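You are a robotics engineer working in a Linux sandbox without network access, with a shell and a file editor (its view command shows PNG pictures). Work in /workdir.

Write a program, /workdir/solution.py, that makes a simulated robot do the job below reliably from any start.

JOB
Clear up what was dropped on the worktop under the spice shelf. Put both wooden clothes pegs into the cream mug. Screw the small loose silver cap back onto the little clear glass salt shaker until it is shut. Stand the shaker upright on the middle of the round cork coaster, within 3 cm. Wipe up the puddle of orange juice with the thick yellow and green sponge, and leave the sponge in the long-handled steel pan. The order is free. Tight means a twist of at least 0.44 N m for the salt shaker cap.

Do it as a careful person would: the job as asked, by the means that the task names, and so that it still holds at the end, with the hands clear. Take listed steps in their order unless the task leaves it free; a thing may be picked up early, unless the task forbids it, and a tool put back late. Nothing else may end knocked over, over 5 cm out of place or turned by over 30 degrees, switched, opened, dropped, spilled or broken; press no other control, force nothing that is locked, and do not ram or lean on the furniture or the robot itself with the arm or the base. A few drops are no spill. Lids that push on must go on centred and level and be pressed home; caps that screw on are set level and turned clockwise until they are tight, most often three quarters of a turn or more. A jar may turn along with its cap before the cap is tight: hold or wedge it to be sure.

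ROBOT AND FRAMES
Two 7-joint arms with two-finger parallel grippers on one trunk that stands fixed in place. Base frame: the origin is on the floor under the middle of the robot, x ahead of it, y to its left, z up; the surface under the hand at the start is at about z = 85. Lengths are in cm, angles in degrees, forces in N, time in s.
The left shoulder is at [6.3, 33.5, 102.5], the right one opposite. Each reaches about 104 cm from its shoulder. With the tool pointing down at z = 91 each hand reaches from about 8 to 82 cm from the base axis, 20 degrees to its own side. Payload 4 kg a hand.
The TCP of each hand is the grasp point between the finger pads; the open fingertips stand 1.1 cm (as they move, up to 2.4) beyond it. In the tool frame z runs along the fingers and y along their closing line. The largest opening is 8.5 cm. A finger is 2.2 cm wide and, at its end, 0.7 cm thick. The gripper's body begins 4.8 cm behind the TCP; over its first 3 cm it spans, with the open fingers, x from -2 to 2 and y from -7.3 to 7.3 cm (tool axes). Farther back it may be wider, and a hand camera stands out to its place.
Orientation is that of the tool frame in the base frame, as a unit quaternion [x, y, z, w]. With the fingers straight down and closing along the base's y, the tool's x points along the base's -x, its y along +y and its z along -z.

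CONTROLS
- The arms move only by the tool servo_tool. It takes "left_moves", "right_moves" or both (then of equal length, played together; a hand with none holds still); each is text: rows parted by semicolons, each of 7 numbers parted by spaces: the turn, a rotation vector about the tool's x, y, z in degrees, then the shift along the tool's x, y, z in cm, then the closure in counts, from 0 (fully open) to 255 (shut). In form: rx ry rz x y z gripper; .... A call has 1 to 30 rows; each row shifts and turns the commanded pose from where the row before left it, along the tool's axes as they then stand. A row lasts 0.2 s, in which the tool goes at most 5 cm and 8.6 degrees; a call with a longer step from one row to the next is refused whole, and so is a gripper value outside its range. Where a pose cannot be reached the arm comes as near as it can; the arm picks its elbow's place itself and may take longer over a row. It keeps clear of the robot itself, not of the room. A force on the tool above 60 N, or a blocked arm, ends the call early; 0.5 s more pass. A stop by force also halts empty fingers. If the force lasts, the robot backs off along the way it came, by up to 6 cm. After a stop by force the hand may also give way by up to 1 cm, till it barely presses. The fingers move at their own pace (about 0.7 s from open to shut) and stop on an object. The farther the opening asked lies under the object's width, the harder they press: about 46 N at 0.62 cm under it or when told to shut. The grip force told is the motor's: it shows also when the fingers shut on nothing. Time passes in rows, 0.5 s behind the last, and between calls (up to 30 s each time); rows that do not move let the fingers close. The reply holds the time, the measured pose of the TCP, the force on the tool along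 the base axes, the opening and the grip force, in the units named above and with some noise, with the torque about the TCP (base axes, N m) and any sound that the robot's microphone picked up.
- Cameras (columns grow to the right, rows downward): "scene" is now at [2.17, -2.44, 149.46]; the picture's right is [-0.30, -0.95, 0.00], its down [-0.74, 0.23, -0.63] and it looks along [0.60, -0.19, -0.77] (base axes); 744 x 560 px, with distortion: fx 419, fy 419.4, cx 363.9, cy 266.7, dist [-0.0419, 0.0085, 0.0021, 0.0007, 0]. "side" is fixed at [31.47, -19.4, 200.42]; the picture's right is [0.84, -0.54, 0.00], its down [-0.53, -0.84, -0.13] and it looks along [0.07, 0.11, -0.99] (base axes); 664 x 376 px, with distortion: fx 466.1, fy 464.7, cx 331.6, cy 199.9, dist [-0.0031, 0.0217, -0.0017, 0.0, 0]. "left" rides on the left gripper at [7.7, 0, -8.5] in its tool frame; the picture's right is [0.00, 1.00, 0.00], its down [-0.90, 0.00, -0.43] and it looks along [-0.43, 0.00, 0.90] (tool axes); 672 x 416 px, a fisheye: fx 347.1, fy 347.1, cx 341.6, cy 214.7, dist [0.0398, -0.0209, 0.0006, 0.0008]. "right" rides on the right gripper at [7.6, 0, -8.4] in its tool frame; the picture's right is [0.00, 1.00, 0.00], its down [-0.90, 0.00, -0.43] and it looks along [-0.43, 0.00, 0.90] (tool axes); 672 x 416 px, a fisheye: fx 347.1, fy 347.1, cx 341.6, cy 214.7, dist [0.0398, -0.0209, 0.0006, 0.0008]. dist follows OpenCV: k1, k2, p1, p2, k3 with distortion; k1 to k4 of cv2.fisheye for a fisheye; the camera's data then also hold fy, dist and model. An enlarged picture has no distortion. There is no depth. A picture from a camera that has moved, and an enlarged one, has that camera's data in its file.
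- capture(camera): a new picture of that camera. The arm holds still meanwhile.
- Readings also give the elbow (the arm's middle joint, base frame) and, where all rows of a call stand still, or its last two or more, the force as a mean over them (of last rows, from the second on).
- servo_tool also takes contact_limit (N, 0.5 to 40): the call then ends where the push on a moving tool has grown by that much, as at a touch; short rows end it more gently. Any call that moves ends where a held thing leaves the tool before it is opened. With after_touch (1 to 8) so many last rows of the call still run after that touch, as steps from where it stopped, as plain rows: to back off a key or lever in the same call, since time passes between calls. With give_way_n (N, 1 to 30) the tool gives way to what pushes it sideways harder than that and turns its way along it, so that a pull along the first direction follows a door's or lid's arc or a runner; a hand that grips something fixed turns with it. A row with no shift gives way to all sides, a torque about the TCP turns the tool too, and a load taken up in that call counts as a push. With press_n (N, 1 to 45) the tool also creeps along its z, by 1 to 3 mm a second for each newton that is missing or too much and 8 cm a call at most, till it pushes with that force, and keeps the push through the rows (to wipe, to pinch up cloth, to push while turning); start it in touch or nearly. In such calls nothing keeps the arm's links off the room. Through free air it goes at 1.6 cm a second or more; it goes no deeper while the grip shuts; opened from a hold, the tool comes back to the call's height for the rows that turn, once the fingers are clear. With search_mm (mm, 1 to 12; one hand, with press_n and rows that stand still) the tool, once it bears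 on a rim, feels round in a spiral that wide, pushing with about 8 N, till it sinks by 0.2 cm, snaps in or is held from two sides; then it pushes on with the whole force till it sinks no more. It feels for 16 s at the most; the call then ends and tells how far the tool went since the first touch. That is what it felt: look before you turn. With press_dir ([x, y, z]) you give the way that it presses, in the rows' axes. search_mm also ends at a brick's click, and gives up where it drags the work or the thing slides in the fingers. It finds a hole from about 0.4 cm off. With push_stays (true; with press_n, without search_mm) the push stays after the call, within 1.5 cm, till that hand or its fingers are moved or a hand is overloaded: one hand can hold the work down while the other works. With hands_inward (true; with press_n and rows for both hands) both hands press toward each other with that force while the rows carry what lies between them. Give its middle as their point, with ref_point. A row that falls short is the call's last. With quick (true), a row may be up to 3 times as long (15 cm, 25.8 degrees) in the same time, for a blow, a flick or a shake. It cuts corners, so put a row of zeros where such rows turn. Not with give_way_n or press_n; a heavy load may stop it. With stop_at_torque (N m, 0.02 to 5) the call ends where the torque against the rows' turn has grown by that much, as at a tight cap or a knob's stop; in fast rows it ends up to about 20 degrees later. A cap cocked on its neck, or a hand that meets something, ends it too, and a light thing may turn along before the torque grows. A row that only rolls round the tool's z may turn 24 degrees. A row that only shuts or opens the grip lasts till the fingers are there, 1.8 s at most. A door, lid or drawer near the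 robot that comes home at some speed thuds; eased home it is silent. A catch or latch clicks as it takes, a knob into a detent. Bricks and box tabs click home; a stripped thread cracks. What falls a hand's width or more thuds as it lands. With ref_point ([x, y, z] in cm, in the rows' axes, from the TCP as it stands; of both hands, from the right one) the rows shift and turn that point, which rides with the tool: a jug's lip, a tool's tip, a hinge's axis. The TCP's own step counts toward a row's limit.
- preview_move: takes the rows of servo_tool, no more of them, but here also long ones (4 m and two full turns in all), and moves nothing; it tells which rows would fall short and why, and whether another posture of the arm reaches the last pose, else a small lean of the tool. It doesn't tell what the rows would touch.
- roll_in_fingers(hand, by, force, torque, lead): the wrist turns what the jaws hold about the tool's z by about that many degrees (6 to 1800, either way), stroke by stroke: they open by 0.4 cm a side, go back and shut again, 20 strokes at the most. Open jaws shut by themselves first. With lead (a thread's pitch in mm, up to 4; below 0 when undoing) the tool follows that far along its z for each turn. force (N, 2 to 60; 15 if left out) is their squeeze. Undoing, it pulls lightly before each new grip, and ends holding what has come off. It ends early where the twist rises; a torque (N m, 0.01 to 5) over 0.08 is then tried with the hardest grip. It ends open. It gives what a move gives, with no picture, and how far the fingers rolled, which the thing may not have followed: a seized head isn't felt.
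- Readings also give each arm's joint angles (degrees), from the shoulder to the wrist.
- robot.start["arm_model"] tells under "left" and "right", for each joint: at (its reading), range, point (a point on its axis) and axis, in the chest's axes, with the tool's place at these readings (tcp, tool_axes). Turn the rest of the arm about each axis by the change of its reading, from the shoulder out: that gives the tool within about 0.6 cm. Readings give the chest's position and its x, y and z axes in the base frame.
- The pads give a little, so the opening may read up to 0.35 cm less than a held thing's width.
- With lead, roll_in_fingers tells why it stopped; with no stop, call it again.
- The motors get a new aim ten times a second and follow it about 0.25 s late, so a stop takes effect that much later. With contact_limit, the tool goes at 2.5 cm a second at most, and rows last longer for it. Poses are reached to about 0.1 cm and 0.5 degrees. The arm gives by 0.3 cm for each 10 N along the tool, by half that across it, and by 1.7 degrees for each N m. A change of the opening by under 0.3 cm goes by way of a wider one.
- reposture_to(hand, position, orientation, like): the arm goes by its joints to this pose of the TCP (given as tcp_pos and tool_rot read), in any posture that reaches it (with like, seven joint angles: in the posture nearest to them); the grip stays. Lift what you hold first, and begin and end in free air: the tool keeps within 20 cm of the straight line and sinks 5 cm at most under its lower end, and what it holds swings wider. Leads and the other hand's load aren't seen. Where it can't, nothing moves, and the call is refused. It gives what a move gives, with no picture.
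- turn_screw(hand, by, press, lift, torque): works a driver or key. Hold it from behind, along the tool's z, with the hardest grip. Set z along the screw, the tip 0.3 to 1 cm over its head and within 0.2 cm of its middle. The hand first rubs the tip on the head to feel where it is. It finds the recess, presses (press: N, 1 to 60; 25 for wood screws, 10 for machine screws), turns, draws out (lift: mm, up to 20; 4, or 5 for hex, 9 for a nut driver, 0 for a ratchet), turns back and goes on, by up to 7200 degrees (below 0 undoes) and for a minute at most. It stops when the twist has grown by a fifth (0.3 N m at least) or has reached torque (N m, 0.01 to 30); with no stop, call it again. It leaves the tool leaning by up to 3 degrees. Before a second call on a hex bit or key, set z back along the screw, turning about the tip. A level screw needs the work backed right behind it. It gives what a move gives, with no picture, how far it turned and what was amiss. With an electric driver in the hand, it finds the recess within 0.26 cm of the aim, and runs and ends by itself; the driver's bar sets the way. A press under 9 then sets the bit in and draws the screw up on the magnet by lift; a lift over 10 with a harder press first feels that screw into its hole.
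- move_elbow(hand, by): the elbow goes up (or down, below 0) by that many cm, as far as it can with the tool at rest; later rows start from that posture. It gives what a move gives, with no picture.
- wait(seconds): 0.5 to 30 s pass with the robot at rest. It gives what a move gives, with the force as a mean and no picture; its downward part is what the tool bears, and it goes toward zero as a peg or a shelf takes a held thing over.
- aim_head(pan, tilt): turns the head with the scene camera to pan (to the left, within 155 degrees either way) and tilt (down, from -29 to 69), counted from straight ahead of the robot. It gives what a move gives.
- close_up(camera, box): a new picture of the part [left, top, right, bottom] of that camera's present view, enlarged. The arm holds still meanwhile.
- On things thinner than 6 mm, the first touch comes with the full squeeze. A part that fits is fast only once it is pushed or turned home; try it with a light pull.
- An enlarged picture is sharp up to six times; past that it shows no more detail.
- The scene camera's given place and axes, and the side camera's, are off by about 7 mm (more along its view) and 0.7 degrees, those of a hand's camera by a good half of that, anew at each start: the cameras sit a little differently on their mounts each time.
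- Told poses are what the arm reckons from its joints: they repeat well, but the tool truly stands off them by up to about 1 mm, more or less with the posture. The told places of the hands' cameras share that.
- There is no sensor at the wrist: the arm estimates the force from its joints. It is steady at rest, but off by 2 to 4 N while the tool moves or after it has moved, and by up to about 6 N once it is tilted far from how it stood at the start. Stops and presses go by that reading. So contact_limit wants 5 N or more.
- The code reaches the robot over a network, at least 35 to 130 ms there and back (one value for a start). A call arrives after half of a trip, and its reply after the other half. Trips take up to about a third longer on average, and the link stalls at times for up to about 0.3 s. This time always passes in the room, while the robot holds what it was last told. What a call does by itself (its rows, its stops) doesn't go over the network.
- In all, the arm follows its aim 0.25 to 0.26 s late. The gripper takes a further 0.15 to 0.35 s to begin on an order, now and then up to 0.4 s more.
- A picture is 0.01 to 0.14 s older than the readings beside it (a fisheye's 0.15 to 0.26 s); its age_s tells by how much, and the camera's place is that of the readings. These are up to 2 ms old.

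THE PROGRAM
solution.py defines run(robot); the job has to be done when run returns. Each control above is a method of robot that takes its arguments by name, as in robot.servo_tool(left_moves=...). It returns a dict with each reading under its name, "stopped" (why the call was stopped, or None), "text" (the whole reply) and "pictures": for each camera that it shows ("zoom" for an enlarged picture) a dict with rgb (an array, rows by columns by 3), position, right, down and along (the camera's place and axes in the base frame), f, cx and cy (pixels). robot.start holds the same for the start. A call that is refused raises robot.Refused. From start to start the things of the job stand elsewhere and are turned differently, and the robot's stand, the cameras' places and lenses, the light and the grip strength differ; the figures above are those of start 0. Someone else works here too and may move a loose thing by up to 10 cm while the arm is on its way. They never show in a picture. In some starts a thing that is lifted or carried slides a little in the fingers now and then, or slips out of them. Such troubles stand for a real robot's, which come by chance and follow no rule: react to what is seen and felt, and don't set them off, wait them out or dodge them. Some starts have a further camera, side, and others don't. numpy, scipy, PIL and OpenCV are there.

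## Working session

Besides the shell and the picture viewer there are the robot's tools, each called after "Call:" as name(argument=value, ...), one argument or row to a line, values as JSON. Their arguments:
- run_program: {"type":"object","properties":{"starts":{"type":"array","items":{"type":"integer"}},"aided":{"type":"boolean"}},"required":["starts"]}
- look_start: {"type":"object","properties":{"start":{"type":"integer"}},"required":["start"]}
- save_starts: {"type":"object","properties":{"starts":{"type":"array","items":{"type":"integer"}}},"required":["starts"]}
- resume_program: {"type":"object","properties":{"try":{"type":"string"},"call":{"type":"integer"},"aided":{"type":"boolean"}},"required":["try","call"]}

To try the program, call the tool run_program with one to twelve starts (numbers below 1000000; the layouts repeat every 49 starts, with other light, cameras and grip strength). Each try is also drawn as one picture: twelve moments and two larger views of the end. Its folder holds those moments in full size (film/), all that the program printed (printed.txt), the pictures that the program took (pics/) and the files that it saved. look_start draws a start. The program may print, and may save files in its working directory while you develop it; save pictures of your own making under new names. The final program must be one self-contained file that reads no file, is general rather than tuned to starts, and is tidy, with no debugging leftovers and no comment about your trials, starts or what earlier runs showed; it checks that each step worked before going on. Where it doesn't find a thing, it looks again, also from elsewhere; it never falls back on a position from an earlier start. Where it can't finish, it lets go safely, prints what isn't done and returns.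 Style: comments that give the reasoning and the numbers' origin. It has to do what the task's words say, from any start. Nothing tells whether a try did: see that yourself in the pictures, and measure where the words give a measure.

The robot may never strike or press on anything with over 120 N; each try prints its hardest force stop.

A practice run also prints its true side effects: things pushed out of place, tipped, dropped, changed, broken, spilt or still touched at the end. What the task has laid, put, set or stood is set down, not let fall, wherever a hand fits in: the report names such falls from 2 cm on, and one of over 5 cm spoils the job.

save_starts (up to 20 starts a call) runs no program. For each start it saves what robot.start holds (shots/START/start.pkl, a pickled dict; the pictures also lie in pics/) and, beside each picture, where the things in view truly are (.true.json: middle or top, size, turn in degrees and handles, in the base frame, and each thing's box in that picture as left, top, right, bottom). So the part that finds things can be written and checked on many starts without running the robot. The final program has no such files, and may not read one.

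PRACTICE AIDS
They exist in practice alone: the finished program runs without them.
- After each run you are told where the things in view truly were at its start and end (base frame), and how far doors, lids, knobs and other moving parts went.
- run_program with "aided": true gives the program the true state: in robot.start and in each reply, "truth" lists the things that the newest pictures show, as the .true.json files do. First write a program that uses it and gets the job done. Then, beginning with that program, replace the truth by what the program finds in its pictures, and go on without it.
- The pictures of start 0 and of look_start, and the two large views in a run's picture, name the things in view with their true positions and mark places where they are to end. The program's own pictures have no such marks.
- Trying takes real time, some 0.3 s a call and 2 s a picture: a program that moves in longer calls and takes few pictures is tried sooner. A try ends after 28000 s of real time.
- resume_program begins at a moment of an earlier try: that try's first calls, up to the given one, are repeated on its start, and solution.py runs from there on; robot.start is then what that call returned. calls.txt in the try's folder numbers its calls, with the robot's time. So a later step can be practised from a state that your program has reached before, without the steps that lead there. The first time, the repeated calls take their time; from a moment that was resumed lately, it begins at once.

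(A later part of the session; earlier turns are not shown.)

```bash
cd /workdir; cat src/80_hands.py
```

```text
# ---------------------------------------------------------------------------
# Picking up and setting down
# ---------------------------------------------------------------------------

class NoWay(Trouble):
    """No safe move was found; another step may make room."""


@dataclass
class Hold:
    """A thing as it stands, and the pose in which a hand takes it."""
    solid: Solid
    pose: np.ndarray
    width: float

    @property
    def load(self):
        spheres = self.solid.filling()
        return np.c_[(spheres[:, :3] - self.pose[:3]) @ axes_of(self.pose), spheres[:, 3]]

    def level(self, xy, bottom, turns):
        """The poses that hold the thing as it stood, but at a new place and turned."""
        turn = rotation(np.outer(turns, UP))[:, :2, :2]
        return np.c_[xy + turn @ (self.pose[:2] - self.solid.xy), np.full(len(turn), self.pose[2] + bottom - self.solid.bottom),
                     turn @ self.pose[3:5], self.pose[5] + turns]


@dataclass
class Grip:
    """How the fingers take a kind of thing; all are openings in cm."""
    approach: tuple  # on the way in: the usual one, then one for tight places
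    asked: float
    held: tuple      # the readings between which the thing is in the hand
    release: float


# A peg reads 1.3, or 0.85 where its tails are pinched.  The sponge is only squashed
# to 3.9, at which it pushes back with 6 N.  The pads give by up to 0.35.
GRIPS = {"peg": Grip((3.2, 2.3), 0.0, (0.5, 1.7), 2.5), "cap": Grip((5.4, 4.7), 0.0, (3.2, 3.9), 5.0),
         "shaker": Grip((6.6, 5.4), 0.0, (3.3, 4.5), 5.6), "sponge": Grip((8.2, 7.2), 3.9, (3.5, 4.5), 7.2)}
TURNS = np.arange(0.0, 360, 15)
GUARD = 9  # N; a push that ends a careful move.  The reading's own error is up to 6.


def options(rows):
    """Columns of arrays from rows of values."""
    return [np.array(column, float) for column in zip(*rows)]


def peg_grips(peg):
    """(pose, hover, cost) rows.  A peg taken by its end, with the fingers leaning
    along it, can be lowered upright into the mug, where the hand doesn't fit.
    The nose gives a firmer hold than the thin, springy tails."""
    for end, lean, inward, camera, steep in itertools.product((0, 180), (45, 30, 15, 0), (0, 1.3, 2.6), (0, 180), (0, 1)):
        towards = peg.yaw + end
        # The pad's lowest corner comes just over the worktop, so far from the end that the pad covers it.
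        corner = [1.1 if camera else -1.1, 0, tip_reach(1.3)]
        spot = np.r_[peg.xy - (3.7 - 0.02 * lean - inward) * heading(towards), peg.bottom + 0.15]
        pose = placed(make_pose(peg.xy, 0, towards + camera, lean, towards), corner, spot)
        hover = shifted(backed(pose, 2.0 if steep else 6.0), z=6.0 if steep else 1.5)
        yield pose, hover, (45 - lean) / 45 + inward / 2 + 0.5 * steep + camera / 180 + 3 * (end == 0)


def sponge_grips(sponge):
    """Across its width, with the pads' lowest corner 1.3 cm over its underside,
    so that they stay off the worktop in wiping."""
    for end, lean, camera in itertools.product((0, 180), (0, 15, 28, 37, 45), (0, 180)):
        towards = sponge.yaw + end
        corner = [1.1 if camera else -1.1, 0, tip_reach(3.9)]
        spot = np.r_[sponge.xy - (1.1 - lean / 45) * heading(towards), sponge.bottom + 1.3 - lean / 150]
        pose = placed(make_pose(sponge.xy, 0, towards + camera, lean, towards), corner, spot)
        yield pose, shifted(backed(pose, 4.0), z=3.0 + (sponge.bottom > TABLE) * 3), lean / 45 + camera / 180 * (lean > 0)


def cap_grips(cap):
    """From straight above, since the wrist is to turn the cap about its own axis."""
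    for yaw in TURNS:
        pose = make_pose(cap.xy, cap.bottom + CAP_GRIP, yaw)
        yield pose, shifted(pose, z=6.5), 0.0


def shaker_grips(shaker):
    """By the body, with the middle of the pads 4.6 cm over the foot."""
    for yaw, lean in itertools.product(TURNS, (0, 20, 40, 60)):
        pose = placed(make_pose(shaker.xy, 0, yaw, lean), [0, 0, 0.8], np.r_[shaker.xy, shaker.bottom + 4.6])
        yield pose, shifted(backed(pose, 7.0), z=2.0), abs(lean - 30) / 40


CAP_GRIP = 2.55  # the TCP's height over the cap's lower edge, with the fingertips just short of that edge
GRIP_POSES = {"peg": peg_grips, "sponge": sponge_grips, "cap": cap_grips, "shaker": shaker_grips}


def favouring(costs, plan):
    """Costs that keep to an earlier plan's option as long as it can be done."""
    return costs - 20.0 * (np.arange(len(costs)) == (plan.option if plan else -1))


class Hands:
    """Takes and sets down things, with a look before and a check after."""

    def __init__(self, motion, eyes):
        self.motion, self.eyes = motion, eyes
        self.holds = {}

    def approach(self, plan, replan, target):
        """Goes to a plan's first pose, looks, and plans anew, until the hand waits
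        at the right place: the target may be moved while the arm is on its way."""
        hand = plan.hand
        for _ in range(5):
            self.carry(hand, plan.route)
            self.eyes.check(hand, target)
            plan = replan(plan)
            if plan is None:
                raise Trouble(f"the {hand} hand finds no way to the {target} any more")
            if steps_between(self.motion.pose(hand), plan.poses[0], 1.5, 15) < 1:
                self.carry(hand, plan.poses[0])
                return plan
        raise Trouble(f"the {hand} hand does not settle at the {target}")

    def holding(self, hand):
        hold = self.holds[hand]
        low, high = GRIPS[kind_of(hold.solid.name)].held
        return low < self.motion.opening(hand) < high and self.motion.reading[hand + "_gripper_force"] > 1.5

    def carry(self, hand, waypoints, speed=3.0, **limits):
        """A move that must get to its end, with the load still in the hand."""
        stopped = self.motion.follow(hand, waypoints, speed, **limits)
        self.keep_hold(hand)
        if stopped:
            raise Trouble(f"the {hand} hand was stopped: {stopped}")

    def keep_hold(self, hand):
        if hand in self.holds and not self.holding(hand):
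            raise Trouble(f"the {self.forget(hand).solid.name} is not in the {hand} hand")

    def forget(self, hand):
        self.motion.load[hand] = NO_LOAD
        return self.holds.pop(hand)

    def feel_to(self, hand, pose, slack, limit=GUARD):
        """Goes slowly to a pose; a touch may end the move so much before it."""
        stopped = self.motion.follow(hand, pose, 0.5, contact_limit=limit)
        self.keep_hold(hand)
        if np.linalg.norm(self.motion.pose(hand)[:3] - pose[:3]) > slack:
            raise Trouble(f"the {hand} hand met something on its way in: {stopped}")

    def bear_down(self, hand, pose):
        """Sinks until the hand touches, at most 0.6 cm below a pose.  Returns the reading
        that means a push of 7 N, for it is off by a few newtons, as shows in the air."""
        push = float(np.clip(7 + self.motion.reading[hand + "_contact_force"][2], 3, 13))
        self.motion.follow(hand, shifted(pose, z=-0.6), 0.5, contact_limit=6)
        return push

    def rub(self, hand, waypoints, push, speed):
        """Goes along the worktop with a steady push."""
        waypoints = np.array(waypoints)
        waypoints[:, 2] = self.motion.pose(hand)[2]
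        self.carry(hand, waypoints, speed, press_n=push)

    # -- picking up --------------------------------------------------------

    def plan_pick(self, name, onward, hands=HANDS, earlier=None):
        """The plan for the grip that is best together with what is to follow.
        onward(plan, hold) gives the cost of the rest, which is infinite if it can't be done."""
        solid, grip = self.eyes.thing(name), GRIPS[kind_of(name)]
        poses, hovers, base_costs = options(GRIP_POSES[kind_of(name)](solid))
        touching, best = (name, "worktop", "pad", "coaster"), (np.inf, None)
        for opening in grip.approach:
            legs = [Leg(hovers, opening), Leg(poses, opening, touching=touching),
                    *(Leg(shifted(poses, z=z), grip.held[1], None, touching, (name,)) for z in (0, 1.5))]
            for hand in hands:
                costs = favouring(base_costs, earlier)
                for _ in range(16):
                    plan = self.motion.plan(hand, legs, costs)
                    if plan is None or plan.cost + 2 > best[0]:
                        break
                    total = plan.cost + onward(plan, Hold(solid, plan.poses[1], grip.held[1]))
                    if total < best[0]:
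                        best = total, plan
                    costs[np.abs(poses - poses[plan.option]).max(1) < 0.01] = np.inf
                    if earlier and best[1]:
                        break
            if best[1]:
                break
        return best[1]

    def pick(self, name, onward, hands=HANDS):
        """Returns the hand that has taken the thing."""
        plan = self.plan_pick(name, onward, hands)
        if plan is None:
            raise NoWay(f"no hand has a way to take the {name}")
        hand, grip = plan.hand, GRIPS[kind_of(name)]
        self.motion.set_fingers(hand, plan.opening)
        plan = self.approach(plan, partial(self.plan_pick, name, onward, [hand]), name)
        if abs(self.motion.opening(hand) - plan.opening) > 0.3:
            self.motion.set_fingers(hand, plan.opening)
        self.feel_to(hand, plan.poses[1], 0.5)
        width = self.motion.set_fingers(hand, grip.asked)
        self.holds[hand] = Hold(self.eyes.things[name], self.motion.pose(hand), width)
        self.keep_hold(hand)
        del self.eyes.things[name]
        self.motion.load[hand] = self.holds[hand].load
        self.carry(hand, plan.poses[-1], 1.0)
        return hand

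    # -- setting down ------------------------------------------------------

    def plan_drop(self, hand, hold, ways, touching, after=None, earlier=None):
        """A plan over (pose, hover, retreat, cost) options of where to let go."""
        poses, hovers, retreats, costs = ways
        taken, release = (hold.solid.name,), GRIPS[kind_of(hold.solid.name)].release
        legs = [Leg(hovers, hold.width, hold.load, ("worktop",), taken), Leg(poses, hold.width, hold.load, touching, taken),
                Leg(poses, release, None, touching, taken), Leg(retreats, release, None, touching, taken)]
        return self.motion.plan(hand, legs, favouring(costs, earlier), after)

    def onward(self, ways, touching):
        """For pick(): the cost of setting the thing down afterwards."""
        def cost(plan, hold):
            rest = self.plan_drop(plan.hand, hold, ways(hold), touching, after=plan)
            return rest.cost if rest else np.inf
        return cost

    def drop(self, hand, ways, touching, target, slack):
        """Sets the load down by the best of ways(hold), in or on a target that is
        looked at on the way and again before the fingers open."""
        hold = self.holds[hand]

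        def replan(earlier=None):
            return self.plan_drop(hand, hold, ways(hold), touching, earlier=earlier)

        for _ in range(3):
            plan = replan()
            if plan is None:
                raise NoWay(f"there is no way to set the {hold.solid.name} down")
            plan = self.approach(plan, replan, target)
            self.feel_to(hand, plan.poses[1], slack)
            if target is None or not self.eyes.has_left(target, hand):
                self.let_go(hand)
                self.carry(hand, plan.poses[-1], 2.0)
                return plan
            self.carry(hand, plan.poses[0], 2.0)
        raise Trouble(f"the {target} does not stay in its place")

    def let_go(self, hand):
        self.motion.set_fingers(hand, GRIPS[kind_of(self.forget(hand).solid.name)].release)

    @staticmethod
    def standing(xy, bottom, hold):
        """Ways to stand a thing at a place, as it stood before and turned as little as may be."""
        poses = hold.level(xy, bottom, TURNS)
        return poses, shifted(poses, z=1.6), shifted(backed(poses, 6.0), z=2.0), np.abs(wrap(TURNS)) / 180

    def stand(self, hand, xy, bottom, target=None):
        hold = self.holds[hand]
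        plan = self.drop(hand, partial(self.standing, xy, bottom), ("worktop", "coaster"), target, 1.2)
        solid, yaw = hold.solid, hold.solid.yaw + plan.poses[1][5] - hold.pose[5]
        self.eyes.things[solid.name] = replace(solid, yaw=yaw).at(xy, bottom)

    def put_back(self, hand):
        """Sets the load down where it was, or on the nearest free place that the hand gets to."""
        solid = self.holds[hand].solid
        places = [(solid.xy, solid.bottom)] + [(xy, TABLE) for xy in self.eyes.free_places(solid)]
        for xy, bottom in places:
            try:
                return self.stand(hand, xy, bottom)
            except NoWay:
                continue
        self.motion.follow(hand, shifted(self.motion.pose(hand), z=-25.0), 0.5, contact_limit=6)
        self.let_go(hand)

    def back_off(self, hand):
        """An empty hand lets go of what it steadies and draws back from among the things."""
        if self.motion.reading[hand + "_gripper_force"] > 1.5:
            self.motion.set_fingers(hand, self.motion.opening(hand) + 2.4)
        pose = self.motion.pose(hand)
        if pose[2] < TABLE + 11:
            self.motion.follow(hand, shifted(backed(pose, 5.0), z=1.0), 0.5, contact_limit=GUARD)
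```

```bash
cd /workdir; cat src/85_job.py; cat dev/spy.py
```

```text
# ---------------------------------------------------------------------------
# The job
# ---------------------------------------------------------------------------

MUG_FLOOR = TABLE + 0.7
TIGHT = 0.44                     # N m, from the task
SEATED = TABLE + 7.05 + CAP_GRIP  # the TCP's height when the cap has sunk 0.75 cm over the neck, onto its thread
OFF_CAP = 6.0                    # an opening at which no finger brushes the cap and turns it back
TILT = 10                        # degrees, which dips the cap's edge 0.3 cm


def hooking(xy, yaw, side, offset, height, tilt=0.0, twist=0.0):
    """The pose that holds the middle of the cap's opening at a height, off the shaker's
    axis towards one finger's side, and with the edge on that side dipped."""
    across = side * heading(yaw + 90)
    return placed(np.r_[0, 0, 0, -tilt * across, yaw + twist], [0, 0, CAP_GRIP], np.r_[xy + offset * across, height])


class Job:
    ATTEMPTS = 5  # for each step

    def __init__(self, robot):
        self.motion = Motion(robot)
        self.eyes = Eyes(self.motion)
        self.hands = Hands(self.motion, self.eyes)
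        self.failures = Counter()  # by step
        self.pegs_in_mug = 0
        self.turned, self.tight = 0.0, False  # the cap

    # -- the pegs ----------------------------------------------------------

    def into_mug(self, hold):
        """Ways to lower a peg into the mug: as upright and as deep as the hand allows."""
        mug, load = self.eyes.thing("mug"), hold.load[:, :3]
        middle, tip = load.mean(0), load[np.argmax(np.linalg.norm(load, axis=1))]
        # The lean that would hang the peg straight down; its sign tells the camera's side.
        upright = -bearing([tip[2] - middle[2], tip[0] - middle[0]])
        rows = []
        for yaw, tilt in itertools.product(TURNS, (0, 15, 30, 45)):
            pose = make_pose(mug.xy, 0, yaw, upright - np.sign(upright) * tilt)
            axes = axes_of(pose)
            for aside, fall in itertools.product((0, -0.8, 0.8), (1.0, 1.8, 3.0, 4.4)):
                place = np.r_[mug.xy + aside * heading(yaw) - (axes @ middle)[:2], MUG_FLOOR + fall + 0.5 - (axes @ tip)[2]]
                rows.append((np.r_[place, pose[3:]], mug.top + 1.8 - MUG_FLOOR - fall, 2 * fall + tilt / 30 + abs(aside) / 2))
        poses, rises, costs = options(rows)
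        hovers = poses + np.outer(rises, np.r_[UP, 0, 0, 0])
        return poses, hovers, poses + np.outer(0.7 * rises, np.r_[UP, 0, 0, 0]), costs

    def plan_drawing(self, name, hands=HANDS, earlier=None):
        """The shut fingertips come down on a peg's middle from any side, and draw it along
        a free line to where it is furthest from tall things."""
        peg = self.eyes.thing(name)
        others = [solid for solid in self.eyes.solids() + self.eyes.lookalikes(name) if solid.name not in (name, "worktop")]
        shifts = np.array([length * heading(angle) for length in (5, 9, 13) for angle in TURNS])
        trail = peg.filling()[:, :3] + np.linspace(0, 1, 14)[:, None, None, None] * np.c_[shifts, 0 * shifts[:, 0]][:, None]
        gaps = np.array([replace(solid, top=solid.top + 1).distance(trail).min(2) for solid in others])
        free = (gaps >= np.minimum(gaps[:, :1] - 0.05, 1.5)).all((0, 1))
        room = np.min([solid.distance(trail[-1]).min(1) for solid in others if solid.top > TABLE + 2], 0)
        worth = np.where(free, np.minimum(room, 10) - np.linalg.norm(shifts, axis=1) / 10, -np.inf)
        rows = []
        for best, towards, lean, camera in itertools.product(np.argsort(-worth)[:8], TURNS, (15, 30, 45), (0, 180)):
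            edge = [1.1 if camera else -1.1, 0, tip_reach(0)]
            pose = placed(make_pose(peg.xy, 0, towards + camera, lean, towards), edge, np.r_[peg.xy, peg.top])
            rows.append((pose, shifted(pose, *shifts[best]), camera / 180 - worth[best]))
        starts, ends, costs = options(rows)
        legs = [Leg(poses, 0.0, None, (name,)) for poses in (shifted(backed(starts, 4.0), z=2.0), starts, ends, shifted(ends, z=3.0))]
        plans = [self.motion.plan(hand, legs, favouring(costs, earlier)) for hand in hands]
        return min(filter(None, plans), key=lambda plan: plan.cost, default=None)

    def draw_out(self, name):
        """Rubber holds wood better than the polished worktop does, so the peg follows the fingertips."""
        plan = self.plan_drawing(name)
        if plan is None:
            raise NoWay(f"no hand gets to the {name}")
        hand = plan.hand
        self.motion.set_fingers(hand, 0.1)
        plan = self.hands.approach(plan, partial(self.plan_drawing, name, [hand]), name)
        self.hands.rub(hand, plan.poses[2:3], self.hands.bear_down(hand, plan.poses[1]), 0.6)
        self.hands.carry(hand, plan.poses[-1], 1.0)

    def put_peg_away(self, name):
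        self.eyes.thing("mug")
        try:
            hand = self.hands.pick(name, self.hands.onward(self.into_mug, ()))
        except NoWay:
            self.draw_out(name)
            raise Trouble(f"the {name} could not be taken where it lay, and has been drawn into the open") from None
        # The second peg may come to rest on the first, a little higher up.
        self.hands.drop(hand, self.into_mug, (), "mug", 3.5)
        self.pegs_in_mug += 1

    # -- the juice and the sponge ------------------------------------------

    def into_pan(self, hold):
        """Ways to lay the sponge in the pan: as low as the open fingers' knuckles clear its rim.
        Far under the shelf the hand must lean more over the rim than it can inside the pan."""
        pan, middle, rows = self.eyes.thing("pan"), hold.load[:, :3].mean(0), []
        for gap, ahead, tip in itertools.product((0.4, 0.9, 1.4, 1.9), (0, 1), (0, 12)):
            for pose in hold.level(pan.xy, PAN_FLOOR + gap, TURNS):
                way = heading(bearing(pose[3:5]))
                hover = placed(pose + np.r_[0, 0, 0, tip * way, 0], middle, np.r_[pan.xy + ahead * way, pan.top + 3.1 + tip / 12])
                rows.append((shifted(pose, *ahead * way), hover, shifted(hover, z=-1.5), 4 * gap + ahead + tip / 6))
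        return options(rows)

    def plan_wipe(self, hand, hold, after=None, earlier=None):
        """A round of two strokes over the wet places, with the sponge's broad side
        ahead.  The sponge's middle goes past the juice's edge where there is room."""
        rounds, costs = [], []
        for turn, (past, cost) in itertools.product(TURNS, ((1.5, 0), (0, 2), (-1.5, 4))):
            frame = np.array([heading(hold.solid.yaw + turn), heading(hold.solid.yaw + turn + 90)])
            spread = self.eyes.juice @ frame.T
            centre, half = (spread.max(0) + spread.min(0)) / 2, np.ptp(spread, axis=0) / 2
            lane, stroke = np.clip(half[0] - 2.5, 0.5, 3.5), max(half[1] + past, 2.0)
            corners = (centre + [(-lane, -stroke), (-lane, stroke), (lane, stroke), (lane, -stroke)]) @ frame
            rounds.append([hold.level(xy, TABLE, np.array([turn]))[0] for xy in corners])
            costs.append(cost)
        rounds = np.array(rounds).transpose(1, 0, 2)
        above = shifted(rounds[0], z=4.0)
        legs = [Leg(poses, hold.width, hold.load, ("worktop",), ("sponge",), 0.6) for poses in (above, *rounds, rounds[0], above)]
        return self.motion.plan(hand, legs, favouring(np.array(costs, float), earlier), after)

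    def wipe(self, hand):
        """Wipes until the pictures show the place dry, and then it is dry."""
        hold = self.hands.holds[hand]
        for _ in range(5):
            plan = self.plan_wipe(hand, hold)
            if plan is None:
                raise Trouble("there is no way to wipe the juice")
            plan = self.hands.approach(plan, lambda earlier: self.plan_wipe(hand, hold, earlier=earlier), None)
            push = self.hands.bear_down(hand, plan.poses[1])
            for _ in range(3):
                self.hands.rub(hand, plan.poses[2:-1], push, 1.5)
            self.hands.carry(hand, plan.poses[-1], 1.5)
            self.look_for_juice(hand)
            if not len(self.eyes.juice):
                return
        raise Trouble("the juice is still there after wiping")

    def look_for_juice(self, hand):
        """Takes the sponge aside until the head or the hand's camera sees all of the wiped place."""
        hold, puddle = self.hands.holds[hand], self.eyes.puddle
        here = self.motion.pose(hand)
        poses = [hold.level(puddle + distance * heading(here[5] + angle), TABLE + 6, np.array([here[5] - hold.pose[5]]))[0]
                 for distance in (10, 13) for angle in (180, 135, -135, 90, -90)]
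        self.motion.travel(hand, poses, np.tile([0, 1, 1, 3, 3], 2))
        self.hands.keep_hold(hand)
        scene = self.eyes.look("scene")
        self.eyes.find_juice([self.eyes.look(hand), self.eyes.zoom(scene, np.r_[puddle, TABLE], 16)])

    def wipe_up(self):
        def onward(plan, hold):
            wiping = self.plan_wipe(plan.hand, hold, plan) if len(self.eyes.juice) else replace(plan, cost=0)
            return wiping.cost + self.hands.onward(self.into_pan, ())(wiping, hold) if wiping else np.inf

        if self.eyes.puddle is None:
            raise Trouble("the juice has not been found")
        self.eyes.thing("pan")
        hand = self.hands.pick("sponge", onward)
        if len(self.eyes.juice):
            self.wipe(hand)
        hold = self.hands.holds[hand]
        plan = self.hands.drop(hand, self.into_pan, (), "pan", 2.0)
        sponge = replace(hold.solid, yaw=hold.solid.yaw + plan.poses[1][5] - hold.pose[5])
        self.eyes.things["sponge"] = sponge.at(self.eyes.things["pan"].xy, PAN_FLOOR)

    # -- the shaker --------------------------------------------------------

    def plan_holder(self, hand, xy, costs, other=None):
        """The hand that holds the shaker comes almost level, with the pads' tips past
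        its axis, which keeps that hand's camera out of the upper hand's way."""
        poses = np.array([placed(make_pose(xy, 0, yaw, lean), [0, 0, 1.0], np.r_[xy, TABLE + height])
                          for yaw in TURNS for lean, height in ((75, 3.3), (80, 3.7))])
        legs = [Leg(shifted(backed(poses, 6.0), z=1.0), 7.0, None, (), ("cap",), other=other),
                Leg(poses, 7.0, None, ("shaker",), ("cap",), other=other)]
        return self.motion.plan(hand, legs, costs)

    def plan_turner(self, hand, xy, load, holder=None, after=None, earlier=None):
        """The upper hand waits over the shaker, tilts the cap both ways on its neck,
        makes a stroke and leaves, all beside the holding arm's spheres."""
        strokes = np.repeat([90, 60, 40], len(TURNS))
        middles = np.array([make_pose(xy, SEATED, yaw) for yaw in np.tile(TURNS, 3)])
        half = np.outer(strokes / 2, [0, 0, 0, 0, 0, 1])
        wait = Leg(shifted(middles, z=4.5), 3.6, load, ("worktop",), ("cap",))
        tilts = [np.array([hooking(xy, pose[5], side, -0.45, SHAPES["shaker"].top, TILT) for pose in middles]) for side in (1, -1)]
        work = [(poses, 3.6) for poses in tilts] + [(poses, OFF_CAP) for poses in (middles + half, middles - half, wait.poses)]
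        legs = [wait, replace(wait, other=holder, margin=1.0)]
        legs += [Leg(poses, opening, None, ("shaker",), ("cap",), other=holder) for poses, opening in work]
        return self.motion.plan(hand, legs, favouring((90 - strokes) / 20, earlier), after)

    def plan_capping(self, hand, xy, load, after=None, earlier=None):
        """The plans of the upper hand and of the holder, or None twice."""
        holder, costs = other_hand(hand), np.tile([0.0, 0.5], len(TURNS))
        for _ in range(8):
            holding = self.plan_holder(holder, xy, costs, NO_LOAD)
            if holding is None:
                break
            plan = self.plan_turner(hand, xy, load, self.motion.body(holder, holding.joints, 3.7), after, earlier)
            if plan:
                return replace(plan, cost=plan.cost + holding.cost), holding
            costs[holding.option] = np.inf
        return None, None

    def make_room_for_capping(self):
        """Returns the hands that could turn the cap.  Under the shelf or between other
        things two hands can't work; the shaker is then first stood somewhere better."""
        things, shaker = self.eyes.things, self.eyes.thing("shaker")
        try:
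            for xy in [shaker.xy] + self.eyes.free_places(shaker):
                things["shaker"] = shaker.at(xy, shaker.bottom)
                plans = [plan for plan, _ in (self.plan_capping(hand, xy, NO_LOAD) for hand in HANDS) if plan]
                if plans:
                    break
            else:
                raise NoWay("there is no room to work on the shaker with both hands")
        finally:
            things["shaker"] = shaker
        if xy is not shaker.xy:
            hand = self.hands.pick("shaker", self.hands.onward(partial(Hands.standing, xy, TABLE), ("worktop",)))
            self.hands.stand(hand, xy, TABLE)
            self.eyes.park(hand)
        return [plan.hand for plan in sorted(plans, key=lambda plan: plan.cost)]

    def close_shaker(self):
        """One hand brings the cap over the shaker, the other takes hold of the glass,
        and the first sets the cap on and turns it."""
        eyes, hands, motion = self.eyes, self.hands, self.motion

        def onward(plan, hold):
            rest, _ = self.plan_capping(plan.hand, eyes.thing("shaker").xy, hold.load, after=plan)
            return rest.cost if rest else np.inf

        def replan(earlier=None):
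            nonlocal holding
            plan, holding = self.plan_capping(hand, eyes.thing("shaker").xy, motion.load[hand], earlier=earlier)
            return plan

        uppers = self.make_room_for_capping()
        hand = uppers[0] if eyes.capped else hands.pick("cap", onward, uppers)
        holder, holding = other_hand(hand), None
        if eyes.capped:
            motion.set_fingers(hand, OFF_CAP)
        plan = replan()
        if plan is None:
            raise Trouble("the hands find no way to the shaker")
        plan = hands.approach(plan, replan, "shaker")
        holding = self.take_hold_of_shaker(holder, holding)
        xy = eyes.things["shaker"].xy
        plan = self.plan_turner(hand, xy, motion.load[hand], earlier=plan)
        if plan is None:
            raise Trouble("the upper hand finds no way past the holding one")
        wait, *_, start, end, _ = plan.poses
        hands.carry(hand, plan.route)
        if eyes.capped:
            hands.feel_to(hand, np.r_[xy, SEATED, wait[3:]], 0.5)
        else:
            self.seat_cap(hand, xy, wait[5])
        start[:3] = motion.pose(hand)[:3]
        self.tighten(hand, start, start[5] - end[5])
        hands.carry(hand, wait, 1.5)
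        motion.set_fingers(holder, 7.0)
        hands.carry(holder, holding.poses[0], 1.5)
        eyes.park(holder)

    def take_hold_of_shaker(self, hand, intended):
        """Grips the glass from the side, if possible in the intended way, and notes
        where it then stands: the fingers push it onto their middle plane."""
        motion, eyes = self.motion, self.eyes
        costs = 2 * np.abs(wrap(np.repeat(TURNS, 2) - intended.poses[1][5]) / 15) ** 2

        def replan(_=None):
            return self.plan_holder(hand, eyes.things["shaker"].xy, favouring(costs, intended))

        plan = replan()
        if plan is None:
            raise Trouble("the holding hand finds no way to the shaker")
        motion.set_fingers(hand, 7.0)
        plan = self.hands.approach(plan, replan, "shaker")
        self.hands.feel_to(hand, plan.poses[1], 0.5)
        low, high = GRIPS["shaker"].held
        if not low < motion.set_fingers(hand, 0) < high:
            raise Trouble("the shaker is not between the fingers")
        shaker, (position, axes) = eyes.things["shaker"], motion.tool(hand)
        shaker.xy = shaker.xy + axes[:2, 1] * ((position[:2] - shaker.xy) @ axes[:2, 1])
        return plan

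    def seat_cap(self, hand, xy, yaw):
        """The cap has 0.3 mm of play on the neck, less than can be seen.  So it is put on
        as one does it blind: tilted, with its low edge beside the neck, drawn across until
        that edge catches, and levelled with a wiggle.  Once it sinks, a push takes it onto
        the thread."""
        motion, hands = self.motion, self.hands
        # The lip's height as this grip feels it, with the cap set down well off the middle.
        hands.carry(hand, hooking(xy, yaw, 1, 0.6, SHAPES["shaker"].top + 0.6), 1.0)
        motion.servo(hand, np.zeros((12, 6)), press_n=5)
        lip = max(motion.pose(hand)[2] - CAP_GRIP, SHAPES["shaker"].top - 0.15)
        # One try catches the neck from 0.25 cm off; the later ones start further aside.
        for aside, side in itertools.product((0, 0.25, -0.25, 0.5, -0.5), (1, -1)):
            at = partial(hooking, xy + aside * heading(yaw), yaw, side)
            marks = [at(0.55, lip + 0.1, TILT), at(-0.45, lip + 0.1, TILT), at(-0.45, lip + 0.1, 0, -8),
                     at(-0.3, lip + 0.1, 0, 8), at(-0.15, lip + 0.1, 0, -8)]
            hands.carry(hand, [shifted(motion.pose(hand), z=0.8), at(0.55, lip + 0.8, TILT), marks[0]], 0.4)
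            motion.trace(hand, np.vstack([np.linspace(a, b, rows + 1)[1:] for a, b, rows
                                          in zip(marks, marks[1:], (10, 12, 4, 4))]), press_n=4.5)
            hands.keep_hold(hand)
            # On the lip it sinks by nothing, in the neck's mouth by 0.3 and onto the thread by 0.7.
            if motion.pose(hand)[2] < lip + CAP_GRIP - 0.17 and self.push_cap(hand, lip + CAP_GRIP - 0.55):
                hands.forget(hand)
                self.eyes.capped, self.eyes.things["shaker"].top = True, TABLE + SHUT_HEIGHT
                return
        hands.carry(hand, shifted(motion.pose(hand), z=4.0), 0.5)
        raise Trouble("the cap does not go onto the neck")

    def push_cap(self, hand, height):
        """Pushes harder and harder, then eases off; whether the TCP got below a height."""
        for force in (12, 18, 24):
            self.motion.servo(hand, np.zeros((8, 6)), press_n=force)
            sunk = self.motion.pose(hand)[2] < height
            if sunk:
                break
        self.motion.servo(hand, np.zeros((4, 6)), press_n=3)
        return sunk

    def turn_cap(self, hand, start, angle, limit):
        """Grips the cap anew and turns it clockwise; whether the twist grew to the limit."""
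        motion, (low, high) = self.motion, GRIPS["cap"].held
        motion.set_fingers(hand, OFF_CAP)
        self.hands.carry(hand, start)
        if not low < motion.set_fingers(hand, 0) < high:
            raise Trouble("the cap is not between the fingers")
        count = int(np.ceil(angle / 4))
        stopped = motion.servo(hand, [[0, 0, angle / count, 0, 0, 0]] * count, stop_at_torque=limit)
        self.turned += start[5] - motion.pose(hand)[5]
        if stopped and "torque grew" not in stopped:
            raise Trouble(f"the {hand} hand was stopped: {stopped}")
        return bool(stopped)

    def tighten(self, hand, start, stroke):
        """Turns stroke by stroke until the twist rises, then up to one and a half times
        what the task asks.  Weak fingers slip before that; they must then show, from a
        fresh grip, that the cap holds the twist asked for."""
        turn = partial(self.turn_cap, hand, start)
        for _ in range(int(640 / stroke)):  # the thread has about three quarters of a turn
            if not turn(stroke, 0.9 * TIGHT):
                continue
            if self.turned < 150:  # too early: the cap has wedged above its thread
                self.push_cap(hand, 0.0)
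            elif turn(28, 1.5 * TIGHT) or turn(28, 1.1 * TIGHT):
                self.tight = True
                self.motion.set_fingers(hand, OFF_CAP)
                return
        self.push_cap(hand, 0.0)
        raise Trouble("the cap turns without getting tight")

    def stand_shaker(self):
        def ways(hold):
            coaster = self.eyes.thing("coaster")
            return Hands.standing(coaster.xy, coaster.top, hold)

        self.eyes.thing("coaster")
        hand = self.hands.pick("shaker", self.hands.onward(ways, ("worktop", "coaster")))
        shaker = self.hands.holds[hand].solid
        self.hands.drop(hand, ways, ("worktop", "coaster"), "coaster", 1.2)
        coaster = self.eyes.things["coaster"]
        self.eyes.things["shaker"] = shaker.at(coaster.xy, coaster.top)

    # -- the whole ---------------------------------------------------------

    def open_steps(self):
        """What is still to do, as {words: action}.  Small things go first, to make room."""
        things, steps = self.eyes.things, {}
        pegs = [name for name in things if kind_of(name) == "peg"]
        self.pegs_in_mug = min(self.pegs_in_mug, 2 - len(pegs))
        for name in pegs or ["peg"] * (self.pegs_in_mug < 2):
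            steps[f"put the {name} into the mug"] = partial(self.put_peg_away, name)
        if self.eyes.puddle is None or len(self.eyes.juice) or not self.eyes.sponge_in_pan():
            steps["wipe up the juice and leave the sponge in the pan"] = self.wipe_up
        shaker, coaster = things.get("shaker"), things.get("coaster")
        capping = "screw the cap onto the shaker"
        if not self.tight:
            steps[capping] = self.close_shaker
        standing = shaker and coaster and np.linalg.norm(shaker.xy - coaster.xy) < 2
        if not standing and (self.tight or self.failures[capping] >= self.ATTEMPTS):
            steps["stand the shaker on the coaster"] = self.stand_shaker
        return steps

    def clear_hands(self):
        """Takes empty hands away, the upper one first, and then puts back what the others hold."""
        hands = self.hands
        empty = sorted(set(HANDS) - set(hands.holds), key=lambda hand: -self.motion.pose(hand)[2])
        for hand in empty:
            hands.back_off(hand)
        for hand in list(hands.holds):
            self.eyes.park(other_hand(hand))
            hands.put_back(hand)

    def run(self):
        """Works the steps off, the one that has failed least first, until a fresh
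        survey shows nothing left to do.  Returns what is not done."""
        failures, surveyed, disturbed = self.failures, False, True
        while failures["look"] < self.ATTEMPTS:
            step = "look"
            try:
                if disturbed:
                    self.clear_hands()
                    self.eyes.survey()
                    surveyed, disturbed = True, False
                steps = self.open_steps()
                left = [step for step in steps if failures[step] < self.ATTEMPTS]
                if not left and surveyed:
                    break
                if not left:
                    disturbed = True
                    continue
                step = min(left, key=lambda step: failures[step])
                print(f"{self.motion.reading['t']:.0f} s: {step}.")
                steps[step]()
                surveyed = False
                step = "look"
                for hand in HANDS:
                    self.eyes.park(hand)
                self.eyes.check()
            except Trouble as trouble:
                print(f"Trouble: {trouble}.")
                failures[step] += 1
                disturbed = not isinstance(trouble, NoWay) or bool(self.hands.holds) or failures[step] % 2 == 0
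        return list(self.open_steps())


def run(robot):
    left = Job(robot).run()
    print("Not done: " + "; ".join(left) + "." if left else "All done.")


import pickle as _pickle, sys as _sys, copy as _copy, time as _time
_plain_run = run


class _Spy:
    def __init__(s, robot):
        s._r, s.start, s.Refused, s._f, s._n = robot, robot.start, robot.Refused, open("log.pkl", "wb"), 0
        s._put("start", {}, robot.start)

    def _put(s, name, args, reply):
        fr, stack, job = _sys._getframe(2), [], None
        while fr:
            stack.append(fr.f_code.co_name)
            if isinstance(fr.f_locals.get("self"), Job): job = fr.f_locals["self"]
            fr = fr.f_back
        r = dict(reply)
        r["pictures"] = {k: {a: b for a, b in p.items() if a != "rgb"} for k, p in (reply.get("pictures") or {}).items()}
        st = {}
        if job is not None and hasattr(job, "hands"):
            E = job.eyes
            st = dict(things={k: dict(vars(v)) for k, v in E.things.items()}, room=(E.room.back, E.room.side), mounts=E.mounts,
                      holds={h: dict(solid=dict(vars(v.solid)), pose=v.pose, width=v.width) for h, v in job.hands.holds.items()},
                      load=job.motion.load, juice=len(E.juice), wary=E.wary)
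        _pickle.dump(dict(n=s._n, name=name, args=args, reply=r, stack=stack, state=st, cpu=_time.process_time()), s._f); s._f.flush(); s._n += 1

    def __getattr__(s, name):
        def f(**args):
            try: reply = getattr(s._r, name)(**args)
            except s.Refused as e:
                s._put(name, args, dict(refused=str(e))); raise
            s._put(name, args, reply)
            return reply
        return f


def run(robot):
    np.set_printoptions(precision=2, suppress=True, linewidth=200)
    import builtins
    spy, n = _Spy(robot), [0]
    def say(*a):
        builtins.print("[%d]" % spy._n, *a)
        n[0] += str(a[0]).startswith("Trouble")
        if n[0] >= _LIMIT: raise SystemExit
    globals()["print"] = say
    try: _plain_run(spy)
    except SystemExit: pass
_LIMIT = 7
```

```bash
cd /workdir/tmp; ls; cat lib.py ed.py log.py surv.py; cat t10.py t11.py
```

```text
R.pkl
a.png
a.txt
b.png
b.txt
c.png
cam.py
collect.py
crop.py
d1.py
d2.py
d3.py
diag.py
ed.py
foot.npy
k.py
lib.py
log.py
m0.png
m1.png
m1.txt
m2.png
m2.txt
m3.png
m3.txt
m4.png
mm.py
mock.py
mont.py
mugviews.pkl
o.png
o.py
o_029_start0.png
o_029_start3.png
p1.py
p2.py
solution_031.py
surv.py
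t1.py
t10.py
t11.py
t12.py
t13.py
t14.py
t15.py
t16.py
t17.py
t18.py
t19.py
t2.py
t20.py
t21.py
t3.py
t4.py
t5.py
t6.py
t7.py
t8.py
t9.py
tab.py
u1.py
import pickle,time,glob,json,sys,os
sys.path.insert(0,'/workdir/tmp')
for f in sorted(glob.glob('/workdir/src/[0-9]*.py')): exec(compile(open(f).read(),f,'exec'))
def start_views(i):
    s=pickle.load(open(f'/workdir/shots/{i}/start.pkl','rb'))
    sp=[]
    for h in HANDS:
        A=Arm(s['arm_model'][h],s['chest position'],s['chest axes'])
        c,r=A.spheres(np.array([s[h+'_joint angles']]),hand_spheres(8.53)); sp.append(np.c_[c[0],r])
    sp=np.vstack(sp)
    return s,{k:View(k,p,sp) for k,p in s['pictures'].items()}
def show(img,gain=1.5): return np.clip(img*gain,0,255).astype(np.uint8)[::-1,::-1]
def save(f,img): cv2.imwrite(f,np.ascontiguousarray(img[...,::-1]) if img.ndim==3 else img)
def tile(ims,cols):
    ims=[np.dstack([i]*3) if i.ndim==2 else i for i in ims]
    h=max(i.shape[0] for i in ims); w=max(i.shape[1] for i in ims)
    ims=[np.pad(i,((0,h-i.shape[0]+2),(0,w-i.shape[1]+2),(0,0))) for i in ims]
    while len(ims)%cols: ims.append(np.zeros_like(ims[0]))
    return np.vstack([np.hstack(ims[k:k+cols]) for k in range(0,len(ims),cols)])
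def load(run):
    D=pickle.load(open(f'/workdir/runs/{run}/data.pkl','rb'))
    for d in D: d['view']=View(d['cam'],d['pic'],d['spheres']+[0,0,0,0.4])
    return D
def true_things(D):
    T={}
    for d in D:
        for t in d['truth']:
            if 'centre' in t:
                L=T.setdefault(t['name'],[])
                if not any(np.linalg.norm(np.array(o['centre'])-t['centre'])<0.3 for o in L): L.append(t)
    return T
def crop(v,P,half,size=200,gain=None):
    u=v.project(np.array(P,float)); w=half*v.sharpness(P); s=size/(2*w)
    M=np.array([[s,0,size/2-s*u[0]],[0,s,size/2-s*u[1]]])
    im=cv2.warpAffine(v.rgb,M,(size,size),flags=cv2.INTER_CUBIC)
    g=gain or 110/max(im.mean(),10)
    return np.clip(im*min(g,4),0,255).astype(np.uint8)
def visible(v,P):
    return v.sample(np.array(P,float)[None,None])[1][0,0]
def prepared(run):
    D=load(run); room=Room.measure([d['view'] for d in D[:3]])
    S=[d['view'] for d in D if d['tag'] in('survey','scenezoom','park') or (d['tag']=='start' and d['cam']!='scene')]
    m=calibrate(S,room)
    for d in D:
        if not any(d['view'] is v for v in S): d['view'].mount(m[d['cam']])
    return D,S,Room.measure(S),m
RUNS=sorted(os.path.basename(os.path.dirname(f)) for f in glob.glob('/workdir/runs/01[12]*/data.pkl'))
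def cached(run):
    D=load(run); f=f'/workdir/runs/{run}/cal.pkl'
    if not os.path.exists(f):
        D,S,room,m=prepared(run); pickle.dump(([(d['view'].position,d['view'].axes) for d in D],room.back,room.side),open(f,'wb'))
    P,b,s=pickle.load(open(f,'rb'))
    for d,(p,a) in zip(D,P): d['view'].position,d['view'].axes=p,a
    return D,Room(b,s)
def centres(T):
    o={}
    for n,k in(('cap','salt shaker cap'),('coaster','coaster'),('mug','mug'),('pan','milk pan'),('shaker','salt shaker'),('sponge','sponge')):
        t=T[k][0]; c=np.array(t['centre'][:2])
        if n=='mug': c=c-1.9*heading(t['yaw'])
        if n=='pan': c=c-7.3*heading(t['yaw'])
        o[n]=(c,t.get('yaw',0) if n!='sponge' else bearing(np.array(t['corners'][1])-t['corners'][0]))
    return o
np.set_printoptions(precision=2,suppress=True,linewidth=170)
def balanced(run):
    D,room=cached(run); S=[d['view'] for d in D if d['tag'] in('survey','scenezoom')]
    g=room.grid(0.5)
    for v in S: v.balance(g)
    ref=consensus(S,g,TABLE)
    for d in D: d['view'].balance(g,ref)
    return D,S,room
def opaque(S,room,pegs=True):
    g=room.grid(0.2); found=[]
    for n in('carton','bottle','pad','coaster','sponge','mug','pan','cap')+(('peg','peg') if pegs else ()):
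        kn=[replace(f,half=(f.half[0]+10,f.half[1]+1),xy=f.xy+[10,0],wall=0) if f.name in('carton','bottle') else replace(f,wall=0) for f in found]
        if n=='peg': kn.append(Solid('j',np.array([room.back-22.3,room.side+54]),86,radius=4))
        sc,s=search(n,S,g,known=kn); sc2,s=refine(s,S,known=kn); found.append(s)
    return found
def opaque_cached(run,S,room):
    f=f'/workdir/runs/{run}/opq.pkl'
    if not os.path.exists(f): pickle.dump([vars(s) for s in opaque(S,room)],open(f,'wb'))
    return [Solid(**d) for d in pickle.load(open(f,'rb'))]
def opaque(S,room,pegs=True):
    g=room.grid(0.2); found=[]
    for n in('carton','bottle','pad','coaster','sponge','mug','pan','cap')+(('peg 1','peg 2') if pegs else ()):
        kn=[replace(f,half=(f.half[0]+10,f.half[1]+1),xy=f.xy+[10,0],wall=0) if f.name in('carton','bottle') else replace(f,wall=0) for f in found]
        if 'peg' in n: kn.append(Solid('j',np.array([room.back-22.3,room.side+54]),86,radius=4))
        sc,s=search(n,S,g,kn); sc2,s=search_near(s,S,0.8,kn)
        if n in HANDLES: s.yaw=handle_bearing(s,S)[1]
        found.append(s)
    return found
def edit(p,pairs):
    p='/workdir/src/'+p; s=open(p).read()
    for a,b in pairs:
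        if isinstance(a,tuple):
            i=s.index(a[0]); j=s.index(a[1],i) if a[1] else len(s); s=s[:i]+b+s[j:]
        else:
            assert s.count(a)==1,(p,a,s.count(a)); s=s.replace(a,b)
    open(p,'w').write(s)
from lib import *
class Log(list):
    def __init__(s,run):
        s.dir=glob.glob(f'/workdir/runs/{run}*')[0] if not os.path.isdir(f'/workdir/runs/{run}') else f'/workdir/runs/{run}'
        f=open(s.dir+'/log.pkl','rb')
        while True:
            try: s.append(pickle.load(f))
            except EOFError: break
        pics=sorted(p for p in glob.glob(s.dir+'/pics/*.png') if not os.path.basename(p).startswith('000'))
        want=[e for e in s if e['name'] in('capture','close_up') and 'refused' not in e['reply']]
        for e,p in zip(want,pics[-len(want):] if want else []): e['file']=p
        st=s[0]['reply']; s.arms={h:Arm(st['arm_model'][h],st['chest position'],st['chest axes']) for h in HANDS}
        R={}
        for e in s: R={**R,**e['reply']}; e['R']=R
    def motion(s,n):
        class Rb: start=s[0]['reply']
        M=Motion(Rb); M.reading=dict(s[n]['R']); st=s[n]['state']
        if st:
            M.load=st['load']; room=Room(*st['room']); M.solids=lambda:room.solids()+[p for t in s.things(n).values() for p in with_handle(t)]
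        return M
    def things(s,n): return {k:Solid(**v) for k,v in s[n]['state']['things'].items()}
    def picture(s,n):
        e=s[n]; (k,p),=e['reply']['pictures'].items(); return e['args']['camera'],{**p,'rgb':cv2.imread(e['file'])[...,::-1]}
    def eyes(s,n):
        """Eyes as they were at call n (marble reference rebuilt from the first survey)"""
        E=Eyes.__new__(Eyes); st=s[n]['state']; E.room=Room(*st['room']); E.mounts=st['mounts']; E.things=s.things(n); E.capped=False; E.juice=np.zeros((0,2)); E.puddle=None; E.wary=False; E.trust=Counter(list(E.things))
        if not hasattr(s,'marble'):
            s.marble=None; first=next(i for i,e in enumerate(s) if e['state'] and e['state']['mounts'])
            V=[s.view(i,E.mounts,E.room,None) for i in range(first) if 'file' in s[i]][1:]
            s.marble=consensus(V,E.room.grid(0.5),TABLE)
        E.marble=s.marble; E.motion=s.motion(n); return E
    def view(s,n,mounts=None,room=None,marble=0):
        if mounts is None:
            E=s.eyes(len(s)-1); mounts,room,marble=E.mounts,E.room,E.marble
        M=s.motion(n); cam,p=s.picture(n); v=View(cam,p,np.vstack([M.body(h) for h in HANDS])+[0,0,0,0.4]); v.mount(mounts[cam]); v.balance(room.grid(0.5),marble); return v
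    def line(s,n):
        e=s[n]; R=e['R']; a=e['args']; h=a.get('hand') or ('left' if 'left_moves' in a else 'right' if 'right_moves' in a else None)
        st=[x for x in e['stack'] if x not in('f','call','servo','follow','run','<module>','_put','go','<listcomp>','<genexpr>','main','view_of','look')][:3]
        o='%d %.0fs %s %s'%(n,R['t'],e['name'].replace('servo_tool','sv'),'<'.join(st))
        if h:
            M=s.motion(n); o+=' %s %s o%.2f F%s'%(h[0],M.pose(h).round(1),R[h+'_opening'],np.round(R[h+'_contact_force']))
        if 'file' in e: o+=' '+os.path.basename(e['file'])
        if e['reply'].get('stopped'): o+=' STOP '+e['reply']['stopped'][:90]
        if 'refused' in e['reply']: o+=' REFUSED '+e['reply']['refused']
        for l in e['reply'].get('text','').split('\n'):
            if 'sound' in l.lower() or 'heard' in l.lower(): o+=' ['+l[:60]+']'
        return o
    def gaps(s,n,hand):
        M=s.motion(n); B=M.body(hand); out=[]
        for so in M.solids():
            d=so.distance(B[:,:3])-B[:,3]; out.append((round(d.min(),1),so.name,int(d.argmin())-len(B)))
        return sorted(out)[:3]
if __name__=='__main__':
    L=Log(sys.argv[1])
    for n in range(int(sys.argv[2]),min(int(sys.argv[3]),len(L))): print(L.line(n))
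def rows_of(e):
    a=e['args']; h='left' if 'left_moves' in a else 'right'
    return h,np.array([r.split() for r in a[h+'_moves'].split(';')],float)
def replay(L,n,show=True):
    h,rows=rows_of(L[n]); M=L.motion(n-1); A=M.arms[h]; q=M.joints(h); p,R=M.tool(h); sp=np.vstack([hand_spheres(M.opening(h)),M.load[h]])
    for k,r in enumerate(rows):
        p=p+R@r[3:6]; R=R@rotation(r[:3]); q=A.follow(q[None],R[None],p[None],3)[0]; c,rad=A.spheres(q[None],sp)
        g=sorted((round(float((s.distance(c[0])-rad).min()),1),s.name,int((s.distance(c[0])-rad).argmin())) for s in M.solids())[:2]
        if show: print(k,pose_of(p,R).round(1),q.round(),g)
    if show: print('real',L[n]['R'][h+'_joint angles'])
    return q-L[n]['R'][h+'_joint angles']
NAMES={'salt shaker cap':'cap','coaster':'coaster','mug':'mug','milk pan':'pan','salt shaker':'shaker','sponge':'sponge','scouring pad':'pad','clothes peg':'peg'}
def truths(L):
    """for each call: {kind:[(xy,z,yaw,tilt)]} from the newest picture that showed it"""
    out,T=[],{}
    for e in L:
        new={}
        for t in e['reply'].get('truth',[]) if 'file' in e or e['n']==0 else []:
            if t['name'] in NAMES and 'centre' in t:
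                n=NAMES[t['name']]; c=np.array(t['centre'][:2]); yaw=t.get('yaw',0)
                if n=='mug': c=c-1.9*heading(yaw)
                if n=='pan': c=c-7.3*heading(yaw)
                new.setdefault(n,[]).append((c,t['centre'][2],yaw,t.get('tilt',0)))
        if len(new.get('peg',[]))==1 and len(T.get('peg',[]))==2:
            new['peg']+=[max(T['peg'],key=lambda p:np.linalg.norm(p[0]-new['peg'][0][0]))]
        T={**T,**new}; out.append(T)
    return out
# survey views of a logged run: list of (first call, last call, views)
from log import *
def surveys(L):
    E=L.eyes(len(L)-1); out=[]; cur=[]
    for n,e in enumerate(L):
        if 'file' in e and 'survey' in e['stack'] and 'find_open_shaker' not in e['stack'] and 'find_shut_shaker' not in e['stack']:
            if e['name']=='capture' and e['args']['camera']=='scene':
                cur=[]; out.append(cur)
            cur.append(n)
    return E,[s for s in out if len(s)>8]
def views_of(L,E,calls): return [L.view(n,E.mounts,E.room,E.marble) for n in calls]
from lib import *
D=pickle.load(open('mugviews.pkl','rb'))
def mk(d):
    v=View.__new__(View); v.__dict__.update(d); v.rgb=v.rgb.astype(np.float32); v.tone=v.tone.astype(np.float32); return v
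def foot_map(mug, view, grid, c=0.5, span=90):
    light, seen = view.sample(grid.at_height(TABLE + 0.4), view.tone[..., 2])
    slope = np.dstack(np.gradient(blur(light, 0.15 / grid.step), grid.step))
    slope /= np.hypot(np.linalg.norm(slope, axis=-1), c)[..., None]
    slope[~seen] = np.nan
    points = kernel_points(4.3, grid.step)
    radius = np.linalg.norm(points, axis=-1)+1e-6
    arc = np.exp(-0.5 * ((radius - 3.8) / 0.15) ** 2) * (points @ heading(bearing(view.position[:2] - mug)) > 0)
    return -average(slope[...,0], arc*points[...,0]/radius)*2/np.pi - average(slope[...,1], arc*points[...,1]/radius)*2/np.pi
R=[]
for run,n,tgt,hl,xy,things,d in D:
    v=mk(d); g=Grid.around(xy,16,0.15); s=foot_map(xy,v,g); r=np.linalg.norm(g.xy-xy,axis=-1)
    s=np.nan_to_num(s,nan=-1); a=np.where(r<1.3,s,-1); b=np.where((r>2)&(r<11),s,-1)
    mug=SHAPES['mug'].at(xy,TABLE); r1,f1=search_near(mug,[v],1.5)
    gg=Grid.around(xy,16,0.15); r2,f2=search('mug',[v],gg,allowed=(r>2)&(r<11))
    R.append((a.max(),r.flat[a.argmax()],b.max(),r1,r2,v.camera=='scene',hl,tgt))
R=np.array(R,float); np.save('foot.npy',R)
for name,m in (('scene hover',(R[:,5]==1)&(R[:,6]==0)&(R[:,7]==1)),('hand hover',(R[:,5]==0)&(R[:,6]==0)),('scene in',(R[:,5]==1)&(R[:,6]==1)),('hand in',(R[:,5]==0)&(R[:,6]==1)),('scene other',R[:,7]==0)):
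    print(name,m.sum()); 
    for k,l in enumerate(('foot true','err','foot false','rim true','rim false')): print('   ',l,np.percentile(R[m,k],[0,10,25,50,75,90,100]))
from surv import *
def white(tone):
    r,y,l=np.moveaxis(tone,-1,0); return ramp(l,0.2,0.7)*ramp(r,-0.15,-0.07)
for run in sorted(os.listdir('../runs')):
    if not run.startswith('03'): continue
    L=Log(run); E,S=surveys(L)
    lid=[x['centre'] for e in L[:60] for x in e['reply'].get('truth',[]) if x['name']=='lid' and x['centre'][2]<107][0]
    for s in (S[0],S[-1]):
      A=views_of(L,E,s); g=E.room.grid(0.2); o=run
      for V in (A[1:7],A,A[:7]):
        so=SHAPES['carton']; parts=[]
        for lev,f in((0.7,lambda t:colour('carton',t)),(9.0,white),(19.4,lambda t:colour('carton',t))):
            parts.append(outline_score(so,f(consensus(V,g,TABLE+lev)),0.2,0,1.2,True))
        sc=np.nan_to_num(parts).mean(0); d=np.linalg.norm(g.xy-lid[:2],axis=-1)
        c,v=peak(sc); i=np.unravel_index(sc.argmax(),sc.shape)
        o+=' | %.2f %s err %s false %.2f'%(v,np.array([p[i] for p in parts]).round(1),(g.place(c)-lid[:2]).round(1),sc[d>6].max())
      print(o)
```

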